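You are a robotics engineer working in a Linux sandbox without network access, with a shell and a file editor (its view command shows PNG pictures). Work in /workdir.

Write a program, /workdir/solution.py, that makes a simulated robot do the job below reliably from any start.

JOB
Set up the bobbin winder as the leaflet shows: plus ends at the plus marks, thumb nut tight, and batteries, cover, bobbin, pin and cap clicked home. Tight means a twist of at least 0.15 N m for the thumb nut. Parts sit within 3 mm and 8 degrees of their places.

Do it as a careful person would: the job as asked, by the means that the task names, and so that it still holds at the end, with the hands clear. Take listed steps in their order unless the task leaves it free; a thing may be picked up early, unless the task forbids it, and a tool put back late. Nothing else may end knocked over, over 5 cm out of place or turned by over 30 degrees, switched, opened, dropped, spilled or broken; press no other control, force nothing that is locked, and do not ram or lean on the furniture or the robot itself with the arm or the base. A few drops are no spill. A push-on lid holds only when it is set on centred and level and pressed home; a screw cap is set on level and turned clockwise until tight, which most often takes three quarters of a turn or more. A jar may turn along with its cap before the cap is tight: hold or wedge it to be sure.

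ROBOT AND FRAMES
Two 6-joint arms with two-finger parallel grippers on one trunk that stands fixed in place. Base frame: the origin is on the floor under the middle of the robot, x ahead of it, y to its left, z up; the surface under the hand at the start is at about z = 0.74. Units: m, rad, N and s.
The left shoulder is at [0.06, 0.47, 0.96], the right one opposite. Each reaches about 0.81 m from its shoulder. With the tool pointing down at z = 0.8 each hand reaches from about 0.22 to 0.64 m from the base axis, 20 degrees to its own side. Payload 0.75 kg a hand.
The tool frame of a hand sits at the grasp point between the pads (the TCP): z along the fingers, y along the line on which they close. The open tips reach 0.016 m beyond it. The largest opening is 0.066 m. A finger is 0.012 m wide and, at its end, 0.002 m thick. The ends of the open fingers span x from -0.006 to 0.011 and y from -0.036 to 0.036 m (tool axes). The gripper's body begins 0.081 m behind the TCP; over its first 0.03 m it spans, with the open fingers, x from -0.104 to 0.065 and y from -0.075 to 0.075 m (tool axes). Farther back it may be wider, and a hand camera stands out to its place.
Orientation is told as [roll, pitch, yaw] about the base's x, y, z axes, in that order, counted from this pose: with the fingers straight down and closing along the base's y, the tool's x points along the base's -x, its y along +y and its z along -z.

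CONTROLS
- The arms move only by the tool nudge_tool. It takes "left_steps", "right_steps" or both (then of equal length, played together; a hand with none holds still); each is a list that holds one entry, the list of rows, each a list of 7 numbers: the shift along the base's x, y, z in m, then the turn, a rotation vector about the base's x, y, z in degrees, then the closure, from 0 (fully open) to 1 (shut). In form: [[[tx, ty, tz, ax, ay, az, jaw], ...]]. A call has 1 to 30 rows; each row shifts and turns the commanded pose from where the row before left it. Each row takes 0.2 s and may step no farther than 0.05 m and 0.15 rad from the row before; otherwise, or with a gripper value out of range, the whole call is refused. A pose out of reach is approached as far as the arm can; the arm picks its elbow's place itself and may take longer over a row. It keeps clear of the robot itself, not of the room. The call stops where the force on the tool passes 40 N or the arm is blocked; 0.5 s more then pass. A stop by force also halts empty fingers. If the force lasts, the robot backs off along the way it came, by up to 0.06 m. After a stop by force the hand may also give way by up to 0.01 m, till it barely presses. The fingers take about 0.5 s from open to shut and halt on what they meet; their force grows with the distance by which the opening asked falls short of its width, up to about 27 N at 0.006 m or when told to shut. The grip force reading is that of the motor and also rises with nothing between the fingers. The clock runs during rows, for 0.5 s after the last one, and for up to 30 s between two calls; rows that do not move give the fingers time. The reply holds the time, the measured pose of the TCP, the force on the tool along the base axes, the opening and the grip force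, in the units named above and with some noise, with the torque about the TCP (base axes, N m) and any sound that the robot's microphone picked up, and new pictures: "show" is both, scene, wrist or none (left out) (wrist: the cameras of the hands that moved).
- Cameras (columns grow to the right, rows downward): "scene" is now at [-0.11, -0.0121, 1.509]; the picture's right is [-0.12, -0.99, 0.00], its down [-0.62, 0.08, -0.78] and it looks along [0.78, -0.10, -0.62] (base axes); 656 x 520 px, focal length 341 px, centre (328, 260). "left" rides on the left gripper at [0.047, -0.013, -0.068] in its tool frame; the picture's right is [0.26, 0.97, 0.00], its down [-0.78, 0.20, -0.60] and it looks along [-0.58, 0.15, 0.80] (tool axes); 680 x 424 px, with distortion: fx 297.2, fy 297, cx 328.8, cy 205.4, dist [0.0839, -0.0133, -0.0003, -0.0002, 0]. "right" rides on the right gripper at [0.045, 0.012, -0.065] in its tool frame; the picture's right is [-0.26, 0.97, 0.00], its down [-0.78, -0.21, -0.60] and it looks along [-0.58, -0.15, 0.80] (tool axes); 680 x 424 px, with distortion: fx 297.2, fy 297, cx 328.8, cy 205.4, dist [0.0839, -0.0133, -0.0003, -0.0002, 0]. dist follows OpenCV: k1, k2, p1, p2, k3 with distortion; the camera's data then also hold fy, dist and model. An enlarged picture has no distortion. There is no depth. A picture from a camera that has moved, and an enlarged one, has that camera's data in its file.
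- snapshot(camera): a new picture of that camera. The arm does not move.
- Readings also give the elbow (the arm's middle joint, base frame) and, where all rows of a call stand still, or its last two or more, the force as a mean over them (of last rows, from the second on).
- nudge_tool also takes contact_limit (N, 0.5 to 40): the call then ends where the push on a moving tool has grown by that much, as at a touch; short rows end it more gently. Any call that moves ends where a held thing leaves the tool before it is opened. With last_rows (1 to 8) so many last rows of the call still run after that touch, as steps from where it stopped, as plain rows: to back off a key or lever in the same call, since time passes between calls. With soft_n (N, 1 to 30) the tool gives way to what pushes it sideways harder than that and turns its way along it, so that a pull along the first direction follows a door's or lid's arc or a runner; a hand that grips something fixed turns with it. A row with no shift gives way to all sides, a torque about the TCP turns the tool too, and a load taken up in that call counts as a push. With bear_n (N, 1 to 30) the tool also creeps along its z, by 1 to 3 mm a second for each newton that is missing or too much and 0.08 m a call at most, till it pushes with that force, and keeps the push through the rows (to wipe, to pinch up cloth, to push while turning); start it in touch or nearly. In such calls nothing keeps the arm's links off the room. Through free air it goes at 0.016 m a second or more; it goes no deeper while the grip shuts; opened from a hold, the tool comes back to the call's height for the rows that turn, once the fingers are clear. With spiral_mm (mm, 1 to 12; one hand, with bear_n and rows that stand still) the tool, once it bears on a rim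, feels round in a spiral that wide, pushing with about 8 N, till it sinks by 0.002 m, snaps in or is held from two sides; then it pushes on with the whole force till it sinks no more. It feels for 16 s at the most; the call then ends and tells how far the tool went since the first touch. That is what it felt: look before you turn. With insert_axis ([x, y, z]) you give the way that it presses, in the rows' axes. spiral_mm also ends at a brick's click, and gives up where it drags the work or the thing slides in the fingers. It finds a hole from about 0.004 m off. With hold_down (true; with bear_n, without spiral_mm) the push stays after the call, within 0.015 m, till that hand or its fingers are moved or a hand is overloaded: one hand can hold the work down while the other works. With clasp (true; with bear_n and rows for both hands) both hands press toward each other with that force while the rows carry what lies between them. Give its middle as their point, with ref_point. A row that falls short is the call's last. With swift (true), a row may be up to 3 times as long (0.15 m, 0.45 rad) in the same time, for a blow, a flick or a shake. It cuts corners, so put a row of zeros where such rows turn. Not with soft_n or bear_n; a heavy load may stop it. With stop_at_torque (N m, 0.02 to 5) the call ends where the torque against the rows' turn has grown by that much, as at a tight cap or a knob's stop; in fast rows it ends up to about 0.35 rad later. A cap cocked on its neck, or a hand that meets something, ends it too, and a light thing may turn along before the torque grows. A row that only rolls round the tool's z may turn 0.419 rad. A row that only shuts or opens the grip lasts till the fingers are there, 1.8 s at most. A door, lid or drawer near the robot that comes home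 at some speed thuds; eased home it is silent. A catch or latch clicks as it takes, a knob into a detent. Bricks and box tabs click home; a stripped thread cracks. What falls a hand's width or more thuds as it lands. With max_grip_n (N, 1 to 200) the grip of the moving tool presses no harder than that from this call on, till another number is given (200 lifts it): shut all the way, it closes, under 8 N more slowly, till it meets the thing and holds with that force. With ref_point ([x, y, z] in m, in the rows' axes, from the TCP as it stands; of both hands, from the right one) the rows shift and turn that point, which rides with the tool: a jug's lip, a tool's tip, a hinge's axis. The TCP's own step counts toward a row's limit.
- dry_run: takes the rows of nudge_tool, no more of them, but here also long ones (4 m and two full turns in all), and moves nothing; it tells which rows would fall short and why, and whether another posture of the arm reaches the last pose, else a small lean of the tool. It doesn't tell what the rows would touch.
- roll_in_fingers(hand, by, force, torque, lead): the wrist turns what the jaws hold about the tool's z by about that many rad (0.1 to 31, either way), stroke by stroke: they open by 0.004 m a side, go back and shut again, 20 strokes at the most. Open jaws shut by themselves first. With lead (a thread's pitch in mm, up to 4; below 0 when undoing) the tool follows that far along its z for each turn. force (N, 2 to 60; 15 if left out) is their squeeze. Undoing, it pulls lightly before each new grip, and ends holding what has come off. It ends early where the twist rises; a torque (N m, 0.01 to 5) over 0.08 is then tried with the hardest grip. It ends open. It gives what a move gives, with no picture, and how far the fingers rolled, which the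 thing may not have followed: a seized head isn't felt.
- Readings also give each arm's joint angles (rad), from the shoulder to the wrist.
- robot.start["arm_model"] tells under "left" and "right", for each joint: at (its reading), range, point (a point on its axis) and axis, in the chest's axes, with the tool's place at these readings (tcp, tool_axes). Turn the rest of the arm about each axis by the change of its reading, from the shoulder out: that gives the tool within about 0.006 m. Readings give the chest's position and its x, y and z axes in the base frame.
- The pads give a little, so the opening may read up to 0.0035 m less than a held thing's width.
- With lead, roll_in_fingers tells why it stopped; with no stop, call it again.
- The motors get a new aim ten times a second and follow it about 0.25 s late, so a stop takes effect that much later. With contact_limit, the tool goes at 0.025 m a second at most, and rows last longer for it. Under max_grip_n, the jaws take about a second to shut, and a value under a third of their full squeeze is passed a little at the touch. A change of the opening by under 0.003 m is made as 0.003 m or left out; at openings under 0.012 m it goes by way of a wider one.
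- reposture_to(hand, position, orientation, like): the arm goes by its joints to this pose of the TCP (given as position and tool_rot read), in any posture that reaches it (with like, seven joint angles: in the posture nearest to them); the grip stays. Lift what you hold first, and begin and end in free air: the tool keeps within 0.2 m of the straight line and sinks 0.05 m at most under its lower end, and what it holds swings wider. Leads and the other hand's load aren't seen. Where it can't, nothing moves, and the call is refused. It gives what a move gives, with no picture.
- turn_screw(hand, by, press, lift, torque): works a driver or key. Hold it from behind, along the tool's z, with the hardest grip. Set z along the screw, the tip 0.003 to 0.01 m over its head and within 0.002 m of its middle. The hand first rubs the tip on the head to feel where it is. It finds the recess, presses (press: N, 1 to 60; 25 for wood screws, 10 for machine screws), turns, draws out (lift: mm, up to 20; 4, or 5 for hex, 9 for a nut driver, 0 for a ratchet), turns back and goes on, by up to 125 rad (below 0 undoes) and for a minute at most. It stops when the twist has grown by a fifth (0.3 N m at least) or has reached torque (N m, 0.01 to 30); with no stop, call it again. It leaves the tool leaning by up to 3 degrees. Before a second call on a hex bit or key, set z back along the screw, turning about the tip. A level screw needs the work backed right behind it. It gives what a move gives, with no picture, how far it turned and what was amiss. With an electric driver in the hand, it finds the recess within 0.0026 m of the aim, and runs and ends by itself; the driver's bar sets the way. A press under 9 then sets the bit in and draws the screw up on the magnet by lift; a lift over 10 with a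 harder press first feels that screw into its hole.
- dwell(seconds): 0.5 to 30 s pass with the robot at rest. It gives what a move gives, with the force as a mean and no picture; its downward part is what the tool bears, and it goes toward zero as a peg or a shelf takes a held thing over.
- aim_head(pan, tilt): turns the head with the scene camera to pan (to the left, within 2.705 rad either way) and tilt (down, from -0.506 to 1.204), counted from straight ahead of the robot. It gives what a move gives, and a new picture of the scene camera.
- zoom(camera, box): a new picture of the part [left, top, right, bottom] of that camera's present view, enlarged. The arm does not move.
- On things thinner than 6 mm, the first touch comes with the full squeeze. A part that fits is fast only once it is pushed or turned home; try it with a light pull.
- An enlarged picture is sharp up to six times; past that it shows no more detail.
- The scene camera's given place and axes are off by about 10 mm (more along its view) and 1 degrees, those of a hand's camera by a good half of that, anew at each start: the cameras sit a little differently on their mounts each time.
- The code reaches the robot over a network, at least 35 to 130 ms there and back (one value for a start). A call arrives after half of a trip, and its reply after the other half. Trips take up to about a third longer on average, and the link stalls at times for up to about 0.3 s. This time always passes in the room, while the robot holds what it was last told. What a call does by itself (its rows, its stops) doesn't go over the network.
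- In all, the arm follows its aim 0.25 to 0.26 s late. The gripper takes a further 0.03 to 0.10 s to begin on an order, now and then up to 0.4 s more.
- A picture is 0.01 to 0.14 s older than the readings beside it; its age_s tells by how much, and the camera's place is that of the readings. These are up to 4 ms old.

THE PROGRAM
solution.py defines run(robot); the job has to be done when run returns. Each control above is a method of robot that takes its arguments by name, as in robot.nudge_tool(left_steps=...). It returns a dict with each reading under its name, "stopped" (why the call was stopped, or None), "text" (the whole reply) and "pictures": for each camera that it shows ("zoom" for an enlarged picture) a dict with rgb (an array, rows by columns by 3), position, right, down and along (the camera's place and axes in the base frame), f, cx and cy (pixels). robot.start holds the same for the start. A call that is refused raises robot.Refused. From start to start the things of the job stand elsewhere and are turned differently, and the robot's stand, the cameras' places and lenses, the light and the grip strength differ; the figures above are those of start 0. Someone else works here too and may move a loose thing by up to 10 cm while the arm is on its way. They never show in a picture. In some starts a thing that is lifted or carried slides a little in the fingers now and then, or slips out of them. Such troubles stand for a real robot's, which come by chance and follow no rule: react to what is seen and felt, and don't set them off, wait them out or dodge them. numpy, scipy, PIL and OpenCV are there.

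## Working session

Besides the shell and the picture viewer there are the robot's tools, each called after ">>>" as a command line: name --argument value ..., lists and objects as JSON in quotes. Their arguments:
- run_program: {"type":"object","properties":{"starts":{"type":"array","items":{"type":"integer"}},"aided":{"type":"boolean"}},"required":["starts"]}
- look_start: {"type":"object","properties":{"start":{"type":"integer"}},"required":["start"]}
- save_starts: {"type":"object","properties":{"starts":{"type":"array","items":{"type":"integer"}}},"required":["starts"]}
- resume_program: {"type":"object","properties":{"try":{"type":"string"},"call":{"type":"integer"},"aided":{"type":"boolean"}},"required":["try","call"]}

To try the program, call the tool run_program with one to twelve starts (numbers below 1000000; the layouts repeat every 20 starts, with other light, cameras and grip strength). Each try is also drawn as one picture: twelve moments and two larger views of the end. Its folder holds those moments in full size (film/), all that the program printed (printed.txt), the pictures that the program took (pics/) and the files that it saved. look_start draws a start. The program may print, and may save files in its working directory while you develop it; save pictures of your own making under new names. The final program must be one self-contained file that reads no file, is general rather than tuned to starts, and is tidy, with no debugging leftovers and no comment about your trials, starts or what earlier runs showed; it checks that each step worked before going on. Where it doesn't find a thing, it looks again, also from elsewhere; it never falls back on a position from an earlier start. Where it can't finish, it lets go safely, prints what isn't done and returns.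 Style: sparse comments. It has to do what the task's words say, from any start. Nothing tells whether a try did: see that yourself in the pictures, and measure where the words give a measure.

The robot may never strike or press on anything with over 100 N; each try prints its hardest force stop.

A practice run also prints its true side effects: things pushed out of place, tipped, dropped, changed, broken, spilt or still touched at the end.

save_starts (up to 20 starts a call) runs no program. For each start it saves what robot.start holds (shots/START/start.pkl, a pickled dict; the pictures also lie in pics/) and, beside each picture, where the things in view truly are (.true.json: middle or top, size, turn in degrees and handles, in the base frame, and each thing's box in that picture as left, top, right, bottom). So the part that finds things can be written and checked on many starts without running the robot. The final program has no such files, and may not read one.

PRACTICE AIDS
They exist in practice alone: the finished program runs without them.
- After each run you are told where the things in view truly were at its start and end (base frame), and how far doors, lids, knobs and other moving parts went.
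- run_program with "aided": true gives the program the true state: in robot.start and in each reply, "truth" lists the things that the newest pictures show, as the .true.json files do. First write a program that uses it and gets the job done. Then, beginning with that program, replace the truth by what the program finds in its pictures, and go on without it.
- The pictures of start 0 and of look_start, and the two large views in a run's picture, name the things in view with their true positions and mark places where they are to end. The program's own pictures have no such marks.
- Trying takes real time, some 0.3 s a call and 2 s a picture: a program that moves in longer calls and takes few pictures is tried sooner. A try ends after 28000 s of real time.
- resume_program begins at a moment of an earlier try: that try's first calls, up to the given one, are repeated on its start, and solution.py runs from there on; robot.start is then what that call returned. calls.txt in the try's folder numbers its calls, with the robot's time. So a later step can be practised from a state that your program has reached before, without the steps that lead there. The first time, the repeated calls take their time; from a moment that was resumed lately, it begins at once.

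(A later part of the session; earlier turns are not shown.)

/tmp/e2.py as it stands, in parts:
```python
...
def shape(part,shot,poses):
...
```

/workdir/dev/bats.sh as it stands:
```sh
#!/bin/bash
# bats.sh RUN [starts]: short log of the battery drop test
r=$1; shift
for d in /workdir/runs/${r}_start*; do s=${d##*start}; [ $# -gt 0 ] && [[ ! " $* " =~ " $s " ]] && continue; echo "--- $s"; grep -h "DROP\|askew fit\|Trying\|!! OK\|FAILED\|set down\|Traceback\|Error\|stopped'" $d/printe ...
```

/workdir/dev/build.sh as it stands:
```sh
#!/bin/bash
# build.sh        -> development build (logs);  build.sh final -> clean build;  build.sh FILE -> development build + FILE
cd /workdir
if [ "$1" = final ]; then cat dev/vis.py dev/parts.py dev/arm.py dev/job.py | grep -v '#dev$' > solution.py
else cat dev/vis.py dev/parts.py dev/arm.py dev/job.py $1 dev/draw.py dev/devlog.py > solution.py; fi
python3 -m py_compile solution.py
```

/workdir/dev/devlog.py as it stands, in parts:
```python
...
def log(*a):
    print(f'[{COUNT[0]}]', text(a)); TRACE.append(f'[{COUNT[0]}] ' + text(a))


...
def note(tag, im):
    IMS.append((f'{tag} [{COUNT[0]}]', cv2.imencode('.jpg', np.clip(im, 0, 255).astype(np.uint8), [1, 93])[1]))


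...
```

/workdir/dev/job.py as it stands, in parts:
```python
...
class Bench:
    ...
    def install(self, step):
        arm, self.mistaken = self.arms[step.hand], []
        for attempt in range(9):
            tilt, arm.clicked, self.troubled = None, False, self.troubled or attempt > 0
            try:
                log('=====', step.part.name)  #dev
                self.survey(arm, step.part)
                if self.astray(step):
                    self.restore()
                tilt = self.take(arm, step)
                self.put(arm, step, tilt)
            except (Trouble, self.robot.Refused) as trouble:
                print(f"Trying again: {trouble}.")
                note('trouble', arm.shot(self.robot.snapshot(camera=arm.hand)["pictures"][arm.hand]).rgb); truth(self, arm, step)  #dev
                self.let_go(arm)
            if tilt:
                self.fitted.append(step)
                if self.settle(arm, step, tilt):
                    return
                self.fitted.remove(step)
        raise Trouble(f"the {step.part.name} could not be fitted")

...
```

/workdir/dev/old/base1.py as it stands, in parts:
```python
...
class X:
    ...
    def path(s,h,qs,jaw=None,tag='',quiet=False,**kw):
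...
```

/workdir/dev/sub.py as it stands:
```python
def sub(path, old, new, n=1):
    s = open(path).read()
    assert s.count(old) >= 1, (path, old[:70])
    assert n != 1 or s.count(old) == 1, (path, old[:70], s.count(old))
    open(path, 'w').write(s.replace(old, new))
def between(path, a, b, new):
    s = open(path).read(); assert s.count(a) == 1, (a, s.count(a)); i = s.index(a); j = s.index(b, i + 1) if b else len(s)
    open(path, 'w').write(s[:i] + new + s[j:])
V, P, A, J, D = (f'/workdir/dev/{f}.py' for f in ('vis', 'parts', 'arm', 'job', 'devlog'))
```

```bash
cd /workdir && dev/bats.sh 049 | grep -v "set down\|slipped out\|lay askew"
```

```text
--- 162
[25] !! DROP [ 1 80 14]
[40] fit 89 52 [ 5 50 -3] -177 30 true [ 6 48 -2 -178 38 112 ]
[70] fit 88 60 [ -9 302 -27] 0 -2 true [ -7 302 -29 0 7 128 ]
[82] !! DROP [14 72 24]
[97] fit 90 54 [20 50 -3] -161 30 true [ 20 50 -2 -161 34 84 ]
[123] fit 91 58 [ -7 305 -27] 0 1 true [ -3 305 -29 0 7 56 ]
[154] !! OK battery
[160] fit 91 64 [ 10 200 -21] 0 -2 true [ 11 200 -23 0 2 6 ]
[172] !! DROP [ 2 54 19]
[187] fit 90 52 [-9 58 -7] 15 -43 true [ -9 54 -3 15 33 148 ]
[216] fit 89 64 [-13 292 -27] -0 -1 true [-10 292 -29 -0 2 171 ]
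[228] !! DROP [-23 62 12]
[243] fit 87 59 [-21 70 -3] 23 28 true [-21 69 -3 23 36 126 ]
[270] fit 87 63 [-11 299 -27] -0 -1 true [ -8 299 -29 0 7 134 ]
[300] !! OK battery
--- 163
[24] !! DROP [13 87 21]
[39] fit 85 60 [17 73 -4] 1 34 true [16 74 -1 2 40 39 ]
[68] fit 88 64 [ -9 305 -27] -0 -1 true [ -9 305 -29 0 3 11 ]
[80] !! DROP [ 2 84 20]
[95] fit 85 54 [-0 73 -5] -4 32 true [ 0 74 -1 -4 36 36 ]
[121] fit 88 64 [-12 304 -27] -0 -1 true [-12 304 -29 0 3 11 ]
[160] !! OK battery
[166] fit 88 64 [ 13 200 -22] 0 -2 true [ 13 200 -23 0 2 6 ]
[178] !! DROP [-0 65 15]
[195] fit 85 62 [-4 64 2] -2 11 true [-5 64 3 -1 18 30 ]
[227] fit 87 64 [ -9 300 -27] -0 -0 true [-10 299 -29 0 7 27 ]
[243] !! DROP [-12 59 22 ]
[258] fit 95 54 [-20 71 -5] 8 30 true [-20 71 -2 9 33 92 ]
[284] fit 87 64 [-16 302 -27] 0 -1 true [-17 301 -29 0 7 131 ]
[319] !! OK battery
--- 167
[26] !! DROP [18 62 24]
[41] fit 84 55 [-13 60 -3 ] 2 0 true [-13 60 -3 3 10 159 ]
[66] fit 88 64 [-11 299 -27] 0 -2 true [ -8 299 -29 -0 4 164 ]
[77] !! DROP [ 5 148 20 ]
[92] fit 90 62 [ 10 200 -22] -0 -2 true [ 13 200 -23 -0 2 9 ]
[123] !! OK battery
[129] fit 84 60 [-39 156 -28] 19 -3 true [-38 155 -29 19 5 115 ]
[144] !! DROP [-18 82 15]
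[159] fit 97 54 [-24 54 -5 ] 152 29 true [-24 52 -2 153 31 94 ]
[194] fit 89 59 [-14 303 -28] 0 -0 true [-11 303 -29 1 5 63 ]
[206] !! DROP [-7 70 19]
[221] fit 93 53 [-12 79 -1] -3 36 true [-12 78 -1 -2 42 73 ]
[248] fit 91 60 [-11 301 -27] 0 -2 true [ -8 301 -29 1 5 65 ]
[287] !! OK battery
--- 168
[24] !! DROP [16 84 21]
[39] fit 91 53 [-3 65 -9] 50 13 true [ -4 65 -7 50 22 121 ]
[83] fit 87 59 [ -9 301 -28] -1 -0 true [ -7 301 -29 -1 7 117 ]
[98] !! DROP [ 6 73 19]
[113] fit 92 54 [ 2 49 -4] -179 31 true [ 1 48 -1 -179 40 68 ]
[139] fit 84 63 [-12 301 -27] -0 -2 true [-11 301 -29 -0 7 45 ]
[181] !! OK battery
[187] fit 88 63 [ 12 200 -22 ] 0 -2 true [ 13 201 -23 0 2 7 ]
[202] !! DROP [ 2 109 25]
[217] fit 78 64 [ -3 134 -28 ] -1 -2 true [ -3 134 -29 -0 2 8 ]
[229] !! DROP [-17 87 18]
[244] fit 84 54 [-12 75 -2] -0 35 true [-12 75 -1 1 40 38 ]
[272] fit 86 64 [-11 305 -27] -0 -2 true [-10 306 -29 0 3 11 ]
[306] !! OK battery
--- 171
[28] !! DROP [16 80 12]
[43] fit 87 58 [-6 50 -3] 175 29 true [ -6 50 -2 176 38 40 ]
[69] fit 23 0 [-28 297 3] 95 0 true [-82 347 -29 108 3 77 ]
> battery is not where it was seen
[78] fit 94 52 [-85 348 -27] 107 1 true [-82 347 -29 108 3 77 ]
[102] fit 94 56 [-11 299 -27] 0 0 true [ -8 298 -29 0 2 81 ]
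[114] !! DROP [ 6 68 17]
[129] fit 86 52 [18 73 -4] -1 32 true [ 18 72 -1 -0 42 126 ]
[155] fit 94 59 [-13 301 -27] -0 -1 true [-11 300 -29 -0 3 101 ]
[186] !! OK battery
[192] fit 91 63 [ 8 201 -22] 0 -3 true [ 12 199 -23 0 2 5 ]
[205] !! DROP [ -1 114 24]
[220] fit 82 63 [-52 164 -27] -53 -1 true [-49 163 -29 -53 7 146 ]
[247] fit 88 59 [-10 302 -27] -0 1 true [ -6 300 -29 -0 7 117 ]
[259] !! DROP [-2 68 18]
[276] fit 86 48 [-7 72 -6] -16 30 true [ -6 72 -1 -15 40 114 ]
[303] fit 90 55 [ -7 301 -27] 0 0 true [ -2 300 -29 -0 7 125 ]
[336] !! OK battery
--- 172
[25] !! DROP [18 87 27]
[40] fit 94 56 [-4 55 -9] 127 10 true [ -4 55 -7 128 17 93]
[85] fit 92 60 [-10 300 -27] 0 -4 true [ -6 300 -29 -0 4 109 ]
[97] !! DROP [ 3 59 15]
[122] !! OK battery
[128] fit 90 63 [ 9 200 -22] -0 -3 true [ 12 200 -23 0 2 5 ]
[143] !! DROP [-3 88 17]
[158] fit 91 59 [-13 94 7] -1 -0 true [-11 94 7 -2 7 63 ]
[183] fit 90 61 [-10 299 -28] -0 -0 true [ -7 299 -29 -0 7 63 ]
[196] !! DROP [ 0 83 20]
[213] fit 87 56 [-5 48 -1] 173 33 true [ -5 47 -1 174 42 117 ]
[243] fit 92 60 [-12 301 -28 ] 0 -1 true [ -9 302 -29 1 5 117 ]
[275] !! OK battery
```

```bash
cd /workdir && dev/build.sh final && wc -l solution.py && grep -n "#dev\|log(\|trace(\|note(\|keep(\|truth\|open(\"\|pickle" solution.py | grep -v "np.log(" ; python3 -m pyflakes solution.py 2>/dev/null | head; awk 'length>130' solution.py | head; grep -n "#" solution.py; for f in vis parts arm job; do cp dev/$f.py dev/old/${f}_050.py; done; cp solution.py dev/old/final050.py
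```

```text
1616 solution.py
120:# An edge row: point, tangent, direction across it, and the colour weights that fall across it
121:# (OWN: any change away from the colour before it).
223:# The fingers in the tool's frame (mm), y counted outward from the gripping face.
246:# The housing in its own frame (mm): origin in the middle of its top, x ahead, y to the left.
262:# A tone: lowest and highest brightness, red and blue against green, and their spread; all as logarithms against white.
818:# Height over the housing, swing and lean of the tool, and the least bend of the elbow.
840:# The nut's travel, in mm and in turns, and the twist in N m that is asked of it: the joints' friction adds to the reading.
854:# Grips that fit nothing: on the housing by the foot of its stud, and on a fallen battery either way round.
```

>>> run_program --starts '[173,174,175,176,177,178,179,180,181,182,183,184]' --aided false

```text
start 173: the program ran to its end; ended at 1192 s after 789 calls; force stops 0; side effects: none; picture: runs/050_start173/film.png
truly, at the start (base frame, m): winder housing middle [0.546, -0.012, 0.781], turned -91.0 degrees; tension disc middle [0.602, -0.238, 0.775], turned -91.0 degrees; tension disc middle [0.602, -0.283, 0.775], turned -91.0 degrees; rubber washer middle [0.601, -0.328, 0.777], turned -91.0 degrees; piecing thread spool middle [0.498, -0.181, 0.77], turned -91.0 degrees; battery middle [0.564, 0.188, 0.761], turned -91.0 degrees; battery middle [0.614, 0.187, 0.761], turned -91.0 degrees; battery cover middle [0.464, 0.189, 0.756], turned -91.0 degrees; thumb nut middle [0.496, -0.311, 0.754], turned -91.0 degrees; plastic bobbin middle [0.439, -0.12, 0.754], turned -91.0 degrees; spool pin middle [0.603, -0.188, 0.793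], turned -91.0 degrees; spool cap middle [0.497, -0.246, 0.755], turned -91.0 degrees; grey project board middle [0.546, -0.012, 0.744], turned -91.0 degrees
truly, at the end (base frame, m): winder housing middle [0.549, -0.018, 0.781], turned -95.0 degrees; piecing thread spool middle [0.576, -0.035, 0.811], turned -125.0 degrees; battery cover middle [0.554, 0.042, 0.791], turned -95.0 degrees; thumb nut middle [0.518, -0.045, 0.81], turned -172.0 degrees; plastic bobbin middle [0.554, -0.097, 0.798], turned -137.0 degrees; spool pin middle [0.576, -0.036, 0.811], turned -93.0 degrees; spool cap middle [0.576, -0.036, 0.841], turned -128.0 degrees; parts block middle [0.597, -0.259, 0.764], turned -91.0 degrees; battery rest middle [0.589, 0.187, 0.755], turned -91.0 degrees; grey project board middle [0.546, -0.012, 0.744], turned -91.0 degrees
Trying again: a place is out of reach.
Trying again: a place is out of reach.
Trying again: a place is out of reach.
The bobbin winder is set up.

start 174: the program ran to its end; ended at 1208 s after 815 calls; force stops 0; side effects: none; picture: runs/050_start174/film.png
truly, at the start (base frame, m): winder housing middle [0.548, -0.028, 0.781], turned -90.0 degrees; tension disc middle [0.608, -0.253, 0.775], turned -90.0 degrees; tension disc middle [0.608, -0.298, 0.775], turned -90.0 degrees; rubber washer middle [0.608, -0.343, 0.777], turned -90.0 degrees; piecing thread spool middle [0.503, -0.198, 0.77], turned -90.0 degrees; battery middle [0.563, 0.172, 0.761], turned -90.0 degrees; battery middle [0.613, 0.172, 0.761], turned -90.0 degrees; battery cover middle [0.463, 0.172, 0.756], turned -90.0 degrees; thumb nut middle [0.503, -0.328, 0.754], turned -90.0 degrees; plastic bobbin middle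 [0.443, -0.138, 0.754], turned -90.0 degrees; spool pin middle [0.608, -0.203, 0.793], turned -90.0 degrees; spool cap middle [0.503, -0.263, 0.755], turned -90.0 degrees; grey project board middle [0.548, -0.028, 0.744], turned -90.0 degrees; battery rest middle [0.588, 0.172, 0.755], turned -90.0 degrees; parts block middle [0.608, -0.273, 0.764], turned -90.0 degrees
truly, at the end (base frame, m): winder housing middle [0.546, -0.028, 0.781], turned -88.0 degrees; tension disc middle [0.519, -0.058, 0.793], turned -108.0 degrees; tension disc middle [0.519, -0.058, 0.796], turned -94.0 degrees; piecing thread spool middle [0.503, -0.198, 0.77], turned -90.0 degrees; battery cover middle [0.544, 0.032, 0.791], turned -89.0 degrees; thumb nut middle [0.519, -0.058, 0.81], turned 178.0 degrees; plastic bobbin middle [0.561, -0.105, 0.798], turned -25.0 degrees; spool pin middle [0.468, -0.395, 0.755], turned -14.0 degrees; spool cap middle [0.503, -0.263, 0.755], turned -90.0 degrees; parts block middle [0.603, -0.274, 0.764], turned -89.0 degrees; battery rest middle [0.583, 0.172, 0.755], turned -90.0 degrees; grey project board middle [0.548, -0.028, 0.744], turned -90.0 degrees
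Trying again: the battery slipped out.
Trying again: the battery lay askew.
Trying again: the spool pin did not go in.
Trying again: the spool pin was not found.
Trying again: the spool pin was not found.
Trying again: the spool pin was not found.
Trying again: the spool pin was not found.
Trying again: the spool pin was not found.
Trying again: the spool pin was not found.
Trying again: the spool pin was not found.
Trying again: the spool pin was not found.
Stopped: the spool pin could not be fitted. Not done: spool pin, spool, spool cap.

start 175: the program ran to its end; ended at 898 s after 599 calls; force stops 0; side effects: none; picture: runs/050_start175/film.png
truly, at the start (base frame, m): winder housing middle [0.546, -0.018, 0.781], turned -90.0 degrees; tension disc middle [0.608, -0.243, 0.775], turned -90.0 degrees; tension disc middle [0.608, -0.288, 0.775], turned -90.0 degrees; rubber washer middle [0.608, -0.333, 0.777], turned -90.0 degrees; piecing thread spool middle [0.502, -0.189, 0.77], turned -90.0 degrees; battery middle [0.559, 0.182, 0.761], turned -90.0 degrees; battery middle [0.609, 0.182, 0.761], turned -90.0 degrees; battery cover middle [0.459, 0.181, 0.756], turned -90.0 degrees; thumb nut middle [0.503, -0.319, 0.754], turned -90.0 degrees; plastic bobbin middle [0.442, -0.129, 0.754], turned -90.0 degrees; spool pin middle [0.607, -0.193, 0.793], turned -90.0 degrees; spool cap middle [0.503, -0.254, 0.755], turned -90.0 degrees; grey project board middle [0.546, -0.018, 0.744], turned -90.0 degrees; battery rest middle [0.584, 0.182, 0.755], turned -90.0 degrees; parts block middle [0.608, -0.263, 0.764], turned -90.0 degrees
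truly, at the end (base frame, m): winder housing middle [0.547, -0.016, 0.781], turned -88.0 degrees; piecing thread spool middle [0.575, -0.031, 0.81], turned -131.0 degrees; battery cover middle [0.546, 0.044, 0.791], turned -89.0 degrees; thumb nut middle [0.52, -0.047, 0.81], turned -174.0 degrees; plastic bobbin middle [0.562, -0.094, 0.798], turned -115.0 degrees; spool pin middle [0.576, -0.03, 0.811], turned -110.0 degrees; spool cap middle [0.576, -0.031, 0.841], turned -135.0 degrees; battery rest middle [0.581, 0.183, 0.755], turned -89.0 degrees; parts block middle [0.604, -0.263, 0.764], turned -90.0 degrees; grey project board middle [0.546, -0.018, 0.744], turned -90.0 degrees
The bobbin winder is set up.

start 176: the program ran to its end; ended at 882 s after 596 calls; force stops 0; side effects: none; picture: runs/050_start176/film.png
truly, at the start (base frame, m): winder housing middle [0.54, -0.049, 0.781], turned -88.0 degrees; tension disc middle [0.608, -0.272, 0.775], turned -88.0 degrees; tension disc middle [0.609, -0.317, 0.775], turned -88.0 degrees; rubber washer middle [0.61, -0.362, 0.777], turned -88.0 degrees; piecing thread spool middle [0.501, -0.22, 0.77], turned -88.0 degrees; battery middle [0.549, 0.152, 0.761], turned -88.0 degrees; battery middle [0.598, 0.153, 0.761], turned -88.0 degrees; battery cover middle [0.449, 0.149, 0.756], turned -88.0 degrees; thumb nut middle [0.505, -0.35, 0.754], turned -88.0 degrees; plastic bobbin middle [0.439, -0.162, 0.754], turned -88.0 degrees; spool pin middle [0.606, -0.222, 0.793], turned -88.0 degrees; spool cap middle [0.503, -0.285, 0.755], turned -88.0 degrees; battery rest middle [0.574, 0.153, 0.755], turned -88.0 degrees; grey project board middle [0.54, -0.049, 0.744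], turned -88.0 degrees
truly, at the end (base frame, m): winder housing middle [0.54, -0.047, 0.781], turned -87.0 degrees; tension disc middle [0.513, -0.079, 0.793], turned -117.0 degrees; tension disc middle [0.513, -0.078, 0.796], turned -93.0 degrees; piecing thread spool middle [0.568, -0.061, 0.811], turned -98.0 degrees; battery cover middle [0.537, 0.013, 0.791], turned -87.0 degrees; thumb nut middle [0.513, -0.079, 0.81], turned -163.0 degrees; plastic bobbin middle [0.556, -0.125, 0.798], turned -142.0 degrees; spool pin middle [0.569, -0.061, 0.811], turned -75.0 degrees; spool cap middle [0.569, -0.061, 0.841], turned -102.0 degrees; parts block middle [0.607, -0.292, 0.764], turned -89.0 degrees; battery rest middle [0.572, 0.153, 0.755], turned -88.0 degrees; grey project board middle [0.54, -0.049, 0.744], turned -88.0 degrees
Trying again: the battery cover is not where it was seen.
The bobbin winder is set up.

start 177: the program ran to its end; ended at 906 s after 629 calls; force stops 0; side effects: none; picture: runs/050_start177/film.png
truly, at the start (base frame, m): winder housing middle [0.541, -0.035, 0.781], turned -89.0 degrees; tension disc middle [0.605, -0.259, 0.775], turned -89.0 degrees; tension disc middle [0.606, -0.304, 0.775], turned -89.0 degrees; rubber washer middle [0.607, -0.349, 0.777], turned -89.0 degrees; piecing thread spool middle [0.499, -0.206, 0.77], turned -89.0 degrees; battery middle [0.552, 0.165, 0.761], turned -89.0 degrees; battery middle [0.602, 0.166, 0.761], turned -89.0 degrees; battery cover middle [0.452, 0.163, 0.756], turned -89.0 degrees; thumb nut middle [0.501, -0.336, 0.754], turned -89.0 degrees; plastic bobbin middle [0.438, -0.147, 0.754], turned -89.0 degrees; spool pin middle [0.604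, -0.209, 0.793], turned -89.0 degrees; spool cap middle [0.5, -0.271, 0.755], turned -89.0 degrees; grey project board middle [0.541, -0.035, 0.744], turned -89.0 degrees; parts block middle [0.605, -0.279, 0.764], turned -89.0 degrees; battery rest middle [0.577, 0.166, 0.755], turned -89.0 degrees
truly, at the end (base frame, m): winder housing middle [0.544, -0.035, 0.781], turned -88.0 degrees; piecing thread spool middle [0.572, -0.049, 0.81], turned -99.0 degrees; battery cover middle [0.542, 0.025, 0.791], turned -88.0 degrees; thumb nut middle [0.517, -0.066, 0.81], turned -152.0 degrees; plastic bobbin middle [0.558, -0.113, 0.798], turned -114.0 degrees; spool pin middle [0.572, -0.05, 0.811], turned -106.0 degrees; spool cap middle [0.572, -0.05, 0.841], turned -111.0 degrees; parts block middle [0.599, -0.28, 0.764], turned -89.0 degrees; battery rest middle [0.577, 0.166, 0.755], turned -89.0 degrees; grey project board middle [0.541, -0.036, 0.744], turned -89.0 degrees
Trying again: the battery cover is not where it was seen.
The bobbin winder is set up.

start 178: the program ran to its end; ended at 832 s after 599 calls; force stops 0; side effects: none; picture: runs/050_start178/film.png
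truly, at the start (base frame, m): winder housing middle [0.548, -0.028, 0.781], turned -90.0 degrees; tension disc middle [0.608, -0.253, 0.775], turned -90.0 degrees; tension disc middle [0.608, -0.298, 0.775], turned -90.0 degrees; rubber washer middle [0.608, -0.343, 0.777], turned -90.0 degrees; piecing thread spool middle [0.503, -0.198, 0.77], turned -90.0 degrees; battery middle [0.563, 0.172, 0.761], turned -90.0 degrees; battery middle [0.613, 0.172, 0.761], turned -90.0 degrees; battery cover middle [0.463, 0.172, 0.756], turned -90.0 degrees; thumb nut middle [0.503, -0.328, 0.754], turned -90.0 degrees; plastic bobbin middle [0.443, -0.138, 0.754], turned -90.0 degrees; spool pin middle [0.608, -0.203, 0.793], turned -90.0 degrees; spool cap middle [0.503, -0.263, 0.755], turned -90.0 degrees; battery rest middle [0.588, 0.172, 0.755], turned -90.0 degrees; grey project board middle [0.548, -0.028, 0.744], turned -90.0 degrees; parts block middle [0.608, -0.273, 0.764], turned -90.0 degrees
truly, at the end (base frame, m): winder housing middle [0.546, -0.026, 0.781], turned -89.0 degrees; piecing thread spool middle [0.575, -0.041, 0.811], turned -122.0 degrees; battery cover middle [0.546, 0.034, 0.791], turned -89.0 degrees; thumb nut middle [0.518, -0.057, 0.81], turned -172.0 degrees; plastic bobbin middle [0.559, -0.104, 0.798], turned -144.0 degrees; spool pin middle [0.575, -0.041, 0.811], turned -91.0 degrees; spool cap middle [0.575, -0.04, 0.841], turned -115.0 degrees; parts block middle [0.604, -0.274, 0.764], turned -89.0 degrees; battery rest middle [0.587, 0.172, 0.755], turned -89.0 degrees; grey project board middle [0.548, -0.028, 0.744], turned -90.0 degrees
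The bobbin winder is set up.

start 179: the program ran to its end; ended at 876 s after 628 calls; force stops 0; side effects: none; picture: runs/050_start179/film.png
truly, at the start (base frame, m): winder housing middle [0.548, -0.028, 0.781], turned -90.0 degrees; tension disc middle [0.608, -0.253, 0.775], turned -90.0 degrees; tension disc middle [0.608, -0.298, 0.775], turned -90.0 degrees; rubber washer middle [0.608, -0.343, 0.777], turned -90.0 degrees; piecing thread spool middle [0.503, -0.198, 0.77], turned -90.0 degrees; battery middle [0.563, 0.172, 0.761], turned -90.0 degrees; battery middle [0.613, 0.172, 0.761], turned -90.0 degrees; battery cover middle [0.463, 0.172, 0.756], turned -90.0 degrees; thumb nut middle [0.503, -0.328, 0.754], turned -90.0 degrees; plastic bobbin middle [0.443, -0.138, 0.754], turned -90.0 degrees; spool pin middle [0.608, -0.203, 0.793], turned -90.0 degrees; spool cap middle [0.503, -0.263, 0.755], turned -90.0 degrees; battery rest middle [0.588, 0.172, 0.755], turned -90.0 degrees; grey project board middle [0.548, -0.028, 0.744], turned -90.0 degrees; parts block middle [0.608, -0.273, 0.764], turned -90.0 degrees
truly, at the end (base frame, m): winder housing middle [0.55, -0.027, 0.781], turned -88.0 degrees; piecing thread spool middle [0.579, -0.041, 0.811], turned -121.0 degrees; battery cover middle [0.548, 0.033, 0.791], turned -88.0 degrees; thumb nut middle [0.523, -0.058, 0.81], turned 174.0 degrees; plastic bobbin middle [0.565, -0.104, 0.798], turned -146.0 degrees; spool pin middle [0.579, -0.041, 0.811], turned -90.0 degrees; spool cap middle [0.579, -0.041, 0.841], turned -115.0 degrees; parts block middle [0.604, -0.274, 0.764], turned -90.0 degrees; battery rest middle [0.583, 0.172, 0.755],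 turned -90.0 degrees; grey project board middle [0.548, -0.028, 0.744], turned -90.0 degrees
The bobbin winder is set up.

start 180: the program ran to its end; ended at 955 s after 637 calls; force stops 0; side effects: none; picture: runs/050_start180/film.png
truly, at the start (base frame, m): winder housing middle [0.548, -0.028, 0.781], turned -90.0 degrees; tension disc middle [0.608, -0.253, 0.775], turned -90.0 degrees; tension disc middle [0.608, -0.298, 0.775], turned -90.0 degrees; rubber washer middle [0.608, -0.343, 0.777], turned -90.0 degrees; piecing thread spool middle [0.503, -0.198, 0.77], turned -90.0 degrees; battery middle [0.563, 0.172, 0.761], turned -90.0 degrees; battery middle [0.613, 0.172, 0.761], turned -90.0 degrees; battery cover middle [0.463, 0.172, 0.756], turned -90.0 degrees; thumb nut middle [0.503, -0.328, 0.754], turned -90.0 degrees; plastic bobbin middle [0.443, -0.138, 0.754], turned -90.0 degrees; spool pin middle [0.608, -0.203, 0.793], turned -90.0 degrees; spool cap middle [0.503, -0.263, 0.755], turned -90.0 degrees; grey project board middle [0.548, -0.028, 0.744], turned -90.0 degrees; battery rest middle [0.588, 0.172, 0.755], turned -90.0 degrees; parts block middle [0.608, -0.273, 0.764], turned -90.0 degrees
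truly, at the end (base frame, m): winder housing middle [0.548, -0.028, 0.781], turned -89.0 degrees; piecing thread spool middle [0.577, -0.043, 0.81], turned -145.0 degrees; battery cover middle [0.547, 0.032, 0.791], turned -89.0 degrees; thumb nut middle [0.521, -0.059, 0.81], turned 164.0 degrees; plastic bobbin middle [0.562, -0.106, 0.798], turned -25.0 degrees; spool pin middle [0.577, -0.043, 0.811], turned -109.0 degrees; spool cap middle [0.577, -0.043, 0.841], turned -105.0 degrees; parts block middle [0.604, -0.274, 0.764], turned -89.0 degrees; battery rest middle [0.584, 0.173, 0.755], turned -90.0 degrees; grey project board middle [0.548, -0.028, 0.744], turned -90.0 degrees
Trying again: the thumb nut is not where it was seen.
The bobbin winder is set up.

start 181: the program ran to its end; ended at 891 s after 596 calls; force stops 0; side effects: none; picture: runs/050_start181/film.png
truly, at the start (base frame, m): winder housing middle [0.548, -0.025, 0.781], turned -90.0 degrees; tension disc middle [0.609, -0.249, 0.775], turned -90.0 degrees; tension disc middle [0.61, -0.294, 0.775], turned -90.0 degrees; rubber washer middle [0.61, -0.339, 0.777], turned -90.0 degrees; piecing thread spool middle [0.504, -0.195, 0.77], turned -90.0 degrees; battery middle [0.561, 0.175, 0.761], turned -90.0 degrees; battery middle [0.611, 0.176, 0.761], turned -90.0 degrees; battery cover middle [0.461, 0.175, 0.756], turned -90.0 degrees; thumb nut middle [0.505, -0.325, 0.754], turned -90.0 degrees; plastic bobbin middle [0.444, -0.136, 0.754], turned -90.0 degrees; spool pin middle [0.609, -0.199, 0.793], turned -90.0 degrees; spool cap middle [0.504, -0.26, 0.755], turned -90.0 degrees; grey project board middle [0.548, -0.025, 0.744], turned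 -90.0 degrees; battery rest middle [0.586, 0.175, 0.755], turned -90.0 degrees; parts block middle [0.61, -0.269, 0.764], turned -90.0 degrees
truly, at the end (base frame, m): winder housing middle [0.552, -0.025, 0.781], turned -87.0 degrees; piecing thread spool middle [0.581, -0.038, 0.811], turned -122.0 degrees; battery cover middle [0.549, 0.035, 0.791], turned -88.0 degrees; thumb nut middle [0.525, -0.056, 0.81], turned -159.0 degrees; plastic bobbin middle [0.568, -0.102, 0.798], turned -116.0 degrees; spool pin middle [0.581, -0.039, 0.811], turned -93.0 degrees; spool cap middle [0.582, -0.039, 0.841], turned -116.0 degrees; parts block middle [0.604, -0.271, 0.764], turned -90.0 degrees; battery rest middle [0.583, 0.176, 0.755], turned -89.0 degrees; grey project board middle [0.548, -0.025, 0.744], turned -90.0 degrees
Trying again: the battery cover is not where it was seen.
The bobbin winder is set up.

start 182: the program ran to its end; ended at 837 s after 589 calls; force stops 0; side effects: none; picture: runs/050_start182/film.png
truly, at the start (base frame, m): winder housing middle [0.541, -0.043, 0.781], turned -88.0 degrees; tension disc middle [0.608, -0.266, 0.775], turned -88.0 degrees; tension disc middle [0.609, -0.311, 0.775], turned -88.0 degrees; rubber washer middle [0.61, -0.356, 0.777], turned -88.0 degrees; piecing thread spool middle [0.501, -0.214, 0.77], turned -88.0 degrees; battery middle [0.55, 0.157, 0.761], turned -88.0 degrees; battery middle [0.6, 0.159, 0.761], turned -88.0 degrees; battery cover middle [0.451, 0.154, 0.756], turned -88.0 degrees; thumb nut middle [0.505, -0.344, 0.754], turned -88.0 degrees; plastic bobbin middle [0.439, -0.156, 0.754], turned -88.0 degrees; spool pin middle [0.606, -0.216,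 0.793], turned -88.0 degrees; spool cap middle [0.503, -0.279, 0.755], turned -88.0 degrees; parts block middle [0.608, -0.286, 0.764], turned -88.0 degrees; grey project board middle [0.541, -0.043, 0.744], turned -88.0 degrees; battery rest middle [0.575, 0.158, 0.755], turned -88.0 degrees
truly, at the end (base frame, m): winder housing middle [0.545, -0.044, 0.781], turned -85.0 degrees; piecing thread spool middle [0.574, -0.057, 0.811], turned -109.0 degrees; battery cover middle [0.54, 0.016, 0.791], turned -85.0 degrees; thumb nut middle [0.52, -0.076, 0.81], turned -153.0 degrees; spool pin middle [0.575, -0.056, 0.811], turned -88.0 degrees; spool cap middle [0.575, -0.056, 0.841], turned -113.0 degrees; parts block middle [0.604, -0.287, 0.764], turned -88.0 degrees; battery rest middle [0.572, 0.158, 0.755], turned -88.0 degrees; grey project board middle [0.542, -0.044, 0.744], turned -88.0 degrees
Trying again: the battery cover is not where it was seen.
The bobbin winder is set up.

start 183: the program ran to its end; ended at 862 s after 590 calls; force stops 0; side effects: none; picture: runs/050_start183/film.png
truly, at the start (base frame, m): winder housing middle [0.547, -0.046, 0.781], turned -89.0 degrees; tension disc middle [0.613, -0.269, 0.775], turned -89.0 degrees; tension disc middle [0.614, -0.314, 0.775], turned -89.0 degrees; rubber washer middle [0.615, -0.359, 0.777], turned -89.0 degrees; piecing thread spool middle [0.506, -0.217, 0.77], turned -89.0 degrees; battery middle [0.557, 0.154, 0.761], turned -89.0 degrees; battery middle [0.607, 0.156, 0.761], turned -89.0 degrees; battery cover middle [0.457, 0.152, 0.756], turned -89.0 degrees; thumb nut middle [0.51, -0.347, 0.754], turned -89.0 degrees; plastic bobbin middle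 [0.445, -0.159, 0.754], turned -89.0 degrees; spool pin middle [0.611, -0.219, 0.793], turned -89.0 degrees; spool cap middle [0.508, -0.282, 0.755], turned -89.0 degrees; grey project board middle [0.547, -0.046, 0.744], turned -89.0 degrees; parts block middle [0.613, -0.289, 0.764], turned -89.0 degrees; battery rest middle [0.582, 0.155, 0.755], turned -89.0 degrees
truly, at the end (base frame, m): winder housing middle [0.549, -0.042, 0.781], turned -88.0 degrees; piecing thread spool middle [0.578, -0.055, 0.81], turned -109.0 degrees; battery cover middle [0.547, 0.018, 0.791], turned -87.0 degrees; thumb nut middle [0.522, -0.073, 0.81], turned -169.0 degrees; plastic bobbin middle [0.564, -0.12, 0.798], turned -143.0 degrees; spool pin middle [0.578, -0.056, 0.811], turned -87.0 degrees; spool cap middle [0.578, -0.056, 0.841], turned -113.0 degrees; parts block middle [0.608, -0.288, 0.764], turned -88.0 degrees; battery rest middle [0.579, 0.156, 0.755], turned -89.0 degrees; grey project board middle [0.548, -0.045, 0.744], turned -89.0 degrees
The bobbin winder is set up.

start 184: the program ran to its end; ended at 924 s after 606 calls; force stops 0; side effects: none; picture: runs/050_start184/film.png
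truly, at the start (base frame, m): winder housing middle [0.545, -0.029, 0.781], turned -89.0 degrees; tension disc middle [0.609, -0.253, 0.775], turned -89.0 degrees; tension disc middle [0.609, -0.298, 0.775], turned -89.0 degrees; rubber washer middle [0.61, -0.343, 0.777], turned -89.0 degrees; piecing thread spool middle [0.503, -0.2, 0.77], turned -89.0 degrees; battery middle [0.556, 0.171, 0.761], turned -89.0 degrees; battery middle [0.606, 0.172, 0.761], turned -89.0 degrees; battery cover middle [0.456, 0.169, 0.756], turned -89.0 degrees; thumb nut middle [0.505, -0.33, 0.754], turned -89.0 degrees; plastic bobbin middle [0.442, -0.141, 0.754], turned -89.0 degrees; spool pin middle [0.608, -0.203, 0.793], turned -89.0 degrees; spool cap middle [0.504, -0.265, 0.755], turned -89.0 degrees; grey project board middle [0.545, -0.029, 0.744], turned -89.0 degrees; battery rest middle [0.581, 0.171, 0.755], turned -89.0 degrees; parts block middle [0.609, -0.273, 0.764], turned -89.0 degrees
truly, at the end (base frame, m): winder housing middle [0.542, -0.032, 0.781], turned -90.0 degrees; tension disc middle [0.514, -0.061, 0.793], turned -119.0 degrees; tension disc middle [0.514, -0.061, 0.796], turned -94.0 degrees; piecing thread spool middle [0.57, -0.046, 0.811], turned -110.0 degrees; battery cover middle [0.542, 0.028, 0.791], turned -90.0 degrees; thumb nut middle [0.514, -0.062, 0.81], turned -179.0 degrees; plastic bobbin middle [0.554, -0.11, 0.798], turned -46.0 degrees; spool pin middle [0.57, -0.047, 0.811], turned -77.0 degrees; spool cap middle [0.57, -0.047, 0.841], turned -104.0 degrees; parts block middle [0.604, -0.274, 0.764], turned -88.0 degrees; battery rest middle [0.578, 0.172, 0.755], turned -89.0 degrees; grey project board middle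 [0.544, -0.029, 0.744], turned -89.0 degrees
The bobbin winder is set up.
```

```bash
cd /workdir && ls runs/050_start174 && wc -l runs/050_start174/calls.txt && sed -n 1,5p runs/050_start174/calls.txt | cut -c1-250 && ls runs/050_start174/pics | wc -l && cat dev/fin.py | head -30; cat dev/mont.py | head -30
```

```text
calls.txt
film
film.png
pics
printed.txt
solution.py
815 runs/050_start174/calls.txt
1 0.8 s reposture_to
2 6.3 s nudge_tool
3 7.1 s reposture_to
4 13.3 s nudge_tool
5 13.4 s zoom
524
# fin.py RUN : per start, last zoom before cover (batteries), last head zoom, last right picture
import sys,glob,cv2,json,numpy as np,os
rows=[]
for d in sorted(glob.glob('/workdir/runs/'+sys.argv[1]+'_start*'),key=lambda s:int(s.split('start')[-1])):
    if len(sys.argv)>2 and d.split('start')[-1] not in sys.argv[2:]: continue
    P=sorted(glob.glob(d+'/pics/*.png'),key=lambda s:int(os.path.basename(s).split('_')[0]))
    head=[p for p in P if 'zoom' in p and json.load(open(p[:-4]+'.json'))['position'][2]>1.4]
    right=[p for p in P if p.endswith('right.png')]
    tiles=[]
    def t(p,txt):
        i=cv2.imread(p); s=250/i.shape[0]; i=cv2.resize(i,None,fx=s,fy=s,interpolation=cv2.INTER_AREA)
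        o=np.zeros((250,400,3),np.uint8); w=min(400,i.shape[1]); x=(i.shape[1]-w)//2; o[:,:w]=i[:,x:x+w]
        cv2.putText(o,txt,(3,14),0,0.5,(0,255,255),1); return o
    n=d.split('start')[-1]
    tiles=[t(right[-1],n+' last right'),t(P[-1],n+' last zoom'),t(head[-2],n+' head')]
    rows.append(np.hstack(tiles))
cv2.imwrite('/tmp/fin.png',np.vstack(rows)); print(len(rows))
import sys,pickle,glob
import numpy as np
from PIL import Image, ImageDraw
def mont(ims,cols,out='/tmp/m.png',scale=1):
    w=max(i.shape[1] for _,i in ims); h=max(i.shape[0] for _,i in ims)
    w=int(w*scale);h=int(h*scale)
    rows=(len(ims)+cols-1)//cols
    W=Image.new('RGB',(w*cols,h*rows))
    for k,(t,i) in enumerate(ims):
        im=Image.fromarray(np.ascontiguousarray(i)); im=im.resize((int(im.width*scale),int(im.height*scale)),Image.LANCZOS)
        ImageDraw.Draw(im).text((3,3),str(t),fill=(255,255,0))
        W.paste(im,((k%cols)*w,(k//cols)*h))
    W.save(out)
def load(n):
    return pickle.load(open(glob.glob(f'/workdir/runs/{int(n):03d}_*')[0]+'/log.pkl','rb'))
def pics(n):
    return [(e[0],p) for e in load(n) for c,p in e[2].items()]
if __name__=='__main__':
    P=pics(sys.argv[1]); cols=int(sys.argv[2]); sc=float(sys.argv[3])
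    tags=sys.argv[4:]
    mont([(f'{i} {t}',p['rgb']) for i,(t,p) in enumerate(P) if not tags or t in tags or str(i) in tags],cols,scale=sc)
```

View /workdir/runs/050_start174/film.png

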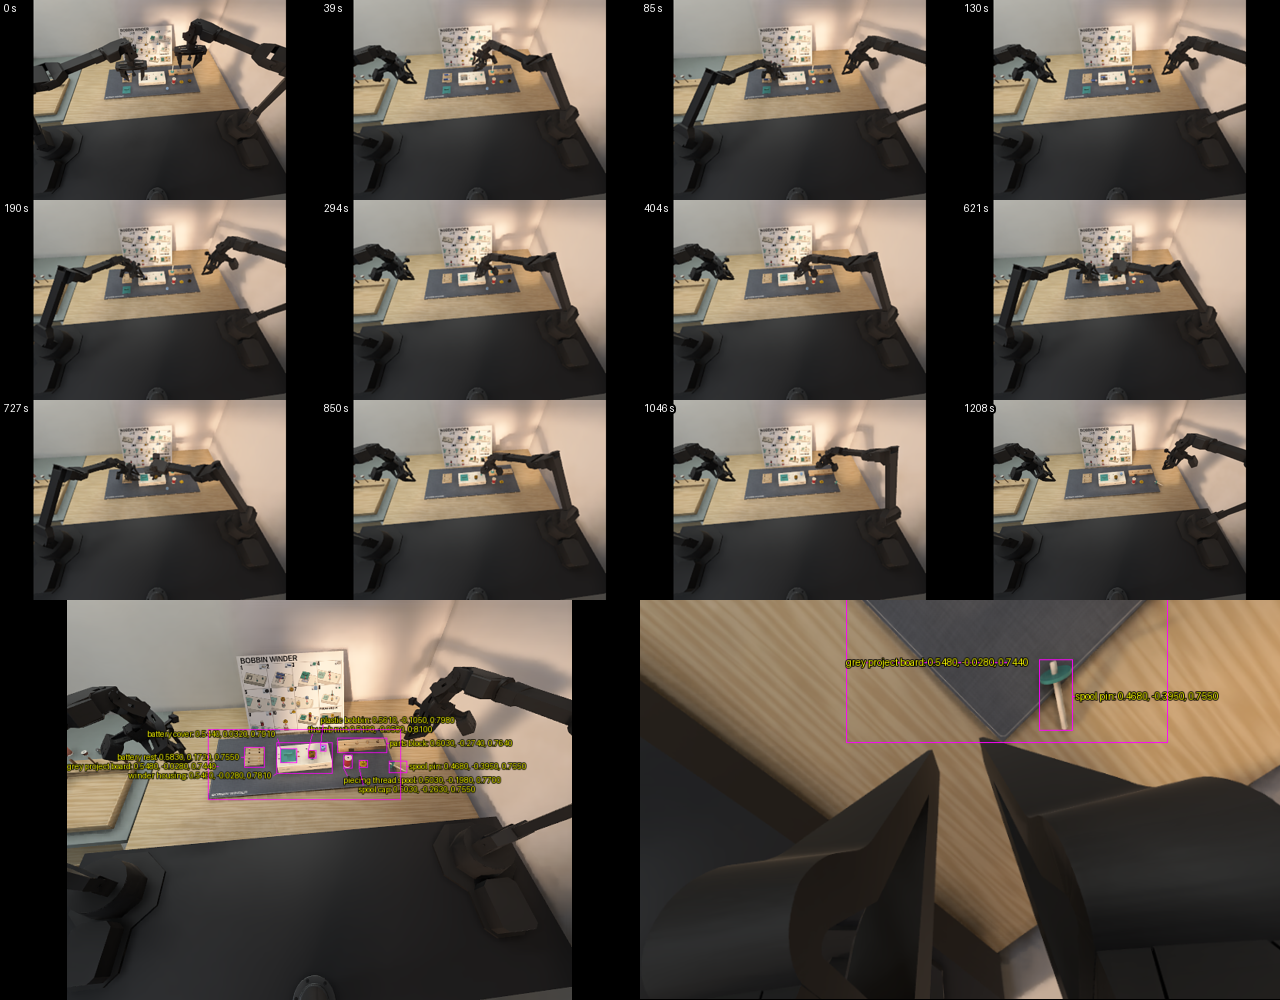

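```bash
cd /workdir && awk '$1>590 && $1<745 && $4!="nudge_tool"{printf "%s:%s ", $1,$4}' runs/050_start174/calls.txt; echo; ls runs/050_start174/pics/*.png | sed 's/.*\///' | sed -n '170,215p' | tr '\n' ' '; cat runs/050_start174/pics/$(ls runs/050_start174/pics | grep json | sed -n 190p) | head -c 600
```

```text
593:zoom 601:zoom 606:zoom 631:zoom 636:zoom 669:zoom 674:zoom 716:zoom 718:zoom 719:zoom 720:zoom 730:zoom 731:zoom 732:zoom 742:zoom 743:zoom 744:zoom 
632_zoom.png 634_zoom.png 635_zoom.png 638_right.png 639_zoom.png 646_right.png 647_zoom.png 654_right.png 656_zoom.png 660_right.png 661_zoom.png 685_right.png 686_zoom.png 690_right.png 691_zoom.png 724_right.png 725_zoom.png 729_right.png 730_zoom.png 772_right.png 773_zoom.png 775_zoom.png 776_zoom.png 777_zoom.png 778_right.png 779_right.png 780_right.png 781_right.png 782_right.png 783_right.png 787_zoom.png 788_zoom.png 789_zoom.png 790_right.png 792_right.png 793_right.png 794_right.png 795_right.png 796_right.png 800_zoom.png 801_zoom.png 802_zoom.png 803_right.png 804_right.png 805_right.png 806_right.png {"position": [0.5825, -0.0495, 0.9623], "right": [0.6091, -0.7869, -0.0999], "down": [-0.7717, -0.6169, 0.155], "along": [-0.1836, -0.0173, -0.9828], "f": 926.9, "cx": 296.9, "cy": 346.6, "age_s": 0.085}
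```

```bash
cd /workdir && cat > dev/tiles.py <<'E'
# tiles.py DIR COLS HEIGHT NAME... -> /tmp/m.png
import sys,cv2,numpy as np
d,cols,h=sys.argv[1],int(sys.argv[2]),int(sys.argv[3]); T=[]
for n in sys.argv[4:]:
    import glob
    p=glob.glob(f'/workdir/runs/{d}/pics/{int(n):03d}_*.png')[0]; i=cv2.imread(p); s=h/i.shape[0]; i=cv2.resize(i,None,fx=s,fy=s,interpolation=cv2.INTER_AREA)
    o=np.zeros((h,int(h*1.6),3),np.uint8); w=min(o.shape[1],i.shape[1]); o[:,:w]=i[:,:w]; cv2.putText(o,n,(3,16),0,0.6,(0,255,255),2); T.append(o)
while len(T)%cols: T.append(T[0]*0)
cv2.imwrite('/tmp/m.png',np.vstack([np.hstack(T[k:k+cols]) for k in range(0,len(T),cols)]))
E
python3 dev/tiles.py 050_start174 3 290 639 647 654 656 660 661 685 686 691 724 725 730
```

```text
(no output)
```

View /tmp/m.png

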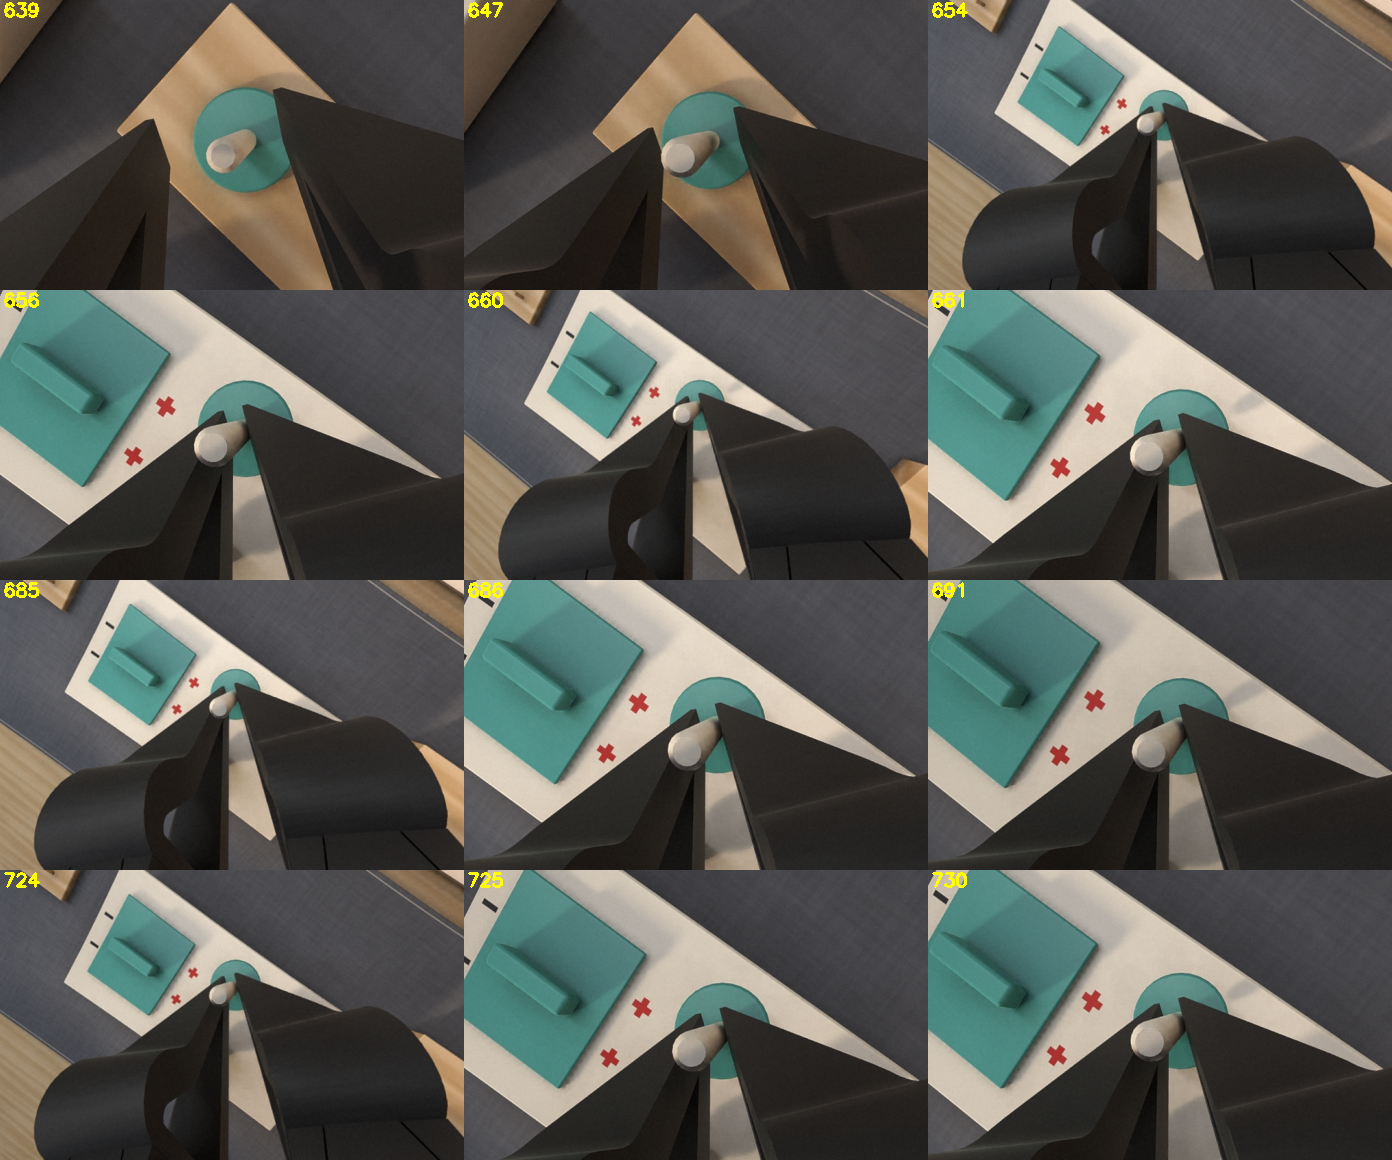

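```bash
cd /workdir && python3 - <<'E'
import sys; sys.path.insert(0,'dev')
from sub import *
sub(J,"""                note('trouble', arm.shot""","""                log('   at', [f.name for f in traceback.extract_tb(trouble.__traceback__)])  #dev
                note('trouble', arm.shot""")
E
dev/build.sh && awk '$4!="nudge_tool"{printf "%s:%s ", $1,substr($4,1,4)}' runs/050_start173/calls.txt | cut -c1-900
```

```text
1:repo 3:repo 5:zoom 11:zoom 12:zoom 18:zoom 24:zoom 25:zoom 26:zoom 27:zoom 28:zoom 29:zoom 30:zoom 46:zoom 47:zoom 48:zoom 49:zoom 65:zoom 66:zoom 67:zoom 68:zoom 86:zoom 87:zoom 88:zoom 89:zoom 101:zoom 102:zoom 103:zoom 104:zoom 116:zoom 117:zoom 118:zoom 119:zoom 136:zoom 137:zoom 138:zoom 139:zoom 151:zoom 152:zoom 153:zoom 154:zoom 171:zoom 177:zoom 183:zoom 186:zoom 188:zoom 193:zoom 198:zoom 202:zoom 220:zoom 222:zoom 223:zoom 226:zoom 228:zoom 233:zoom 238:zoom 242:zoom 263:zoom 265:zoom 266:zoom 269:zoom 275:zoom 280:zoom 284:zoom 296:zoom 298:zoom 299:zoom 302:zoom 307:zoom 313:zoom 317:zoom 327:zoom 332:zoom 335:zoom 336:zoom 339:zoom 343:zoom 348:zoom 352:zoom 369:zoom 374:zoom 376:zoom 377:zoom 380:zoom 385:zoom 390:zoom 395:zoom 412:zoom 417:zoom 419:zoom 420:zoom 423:zoom 428:zoom 433:zoom 439:zoom 451:zoom 459:zoom 623:zoom 630:zoom 631:zoom 634:zoom 640:zoom 646:zoom 6
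```

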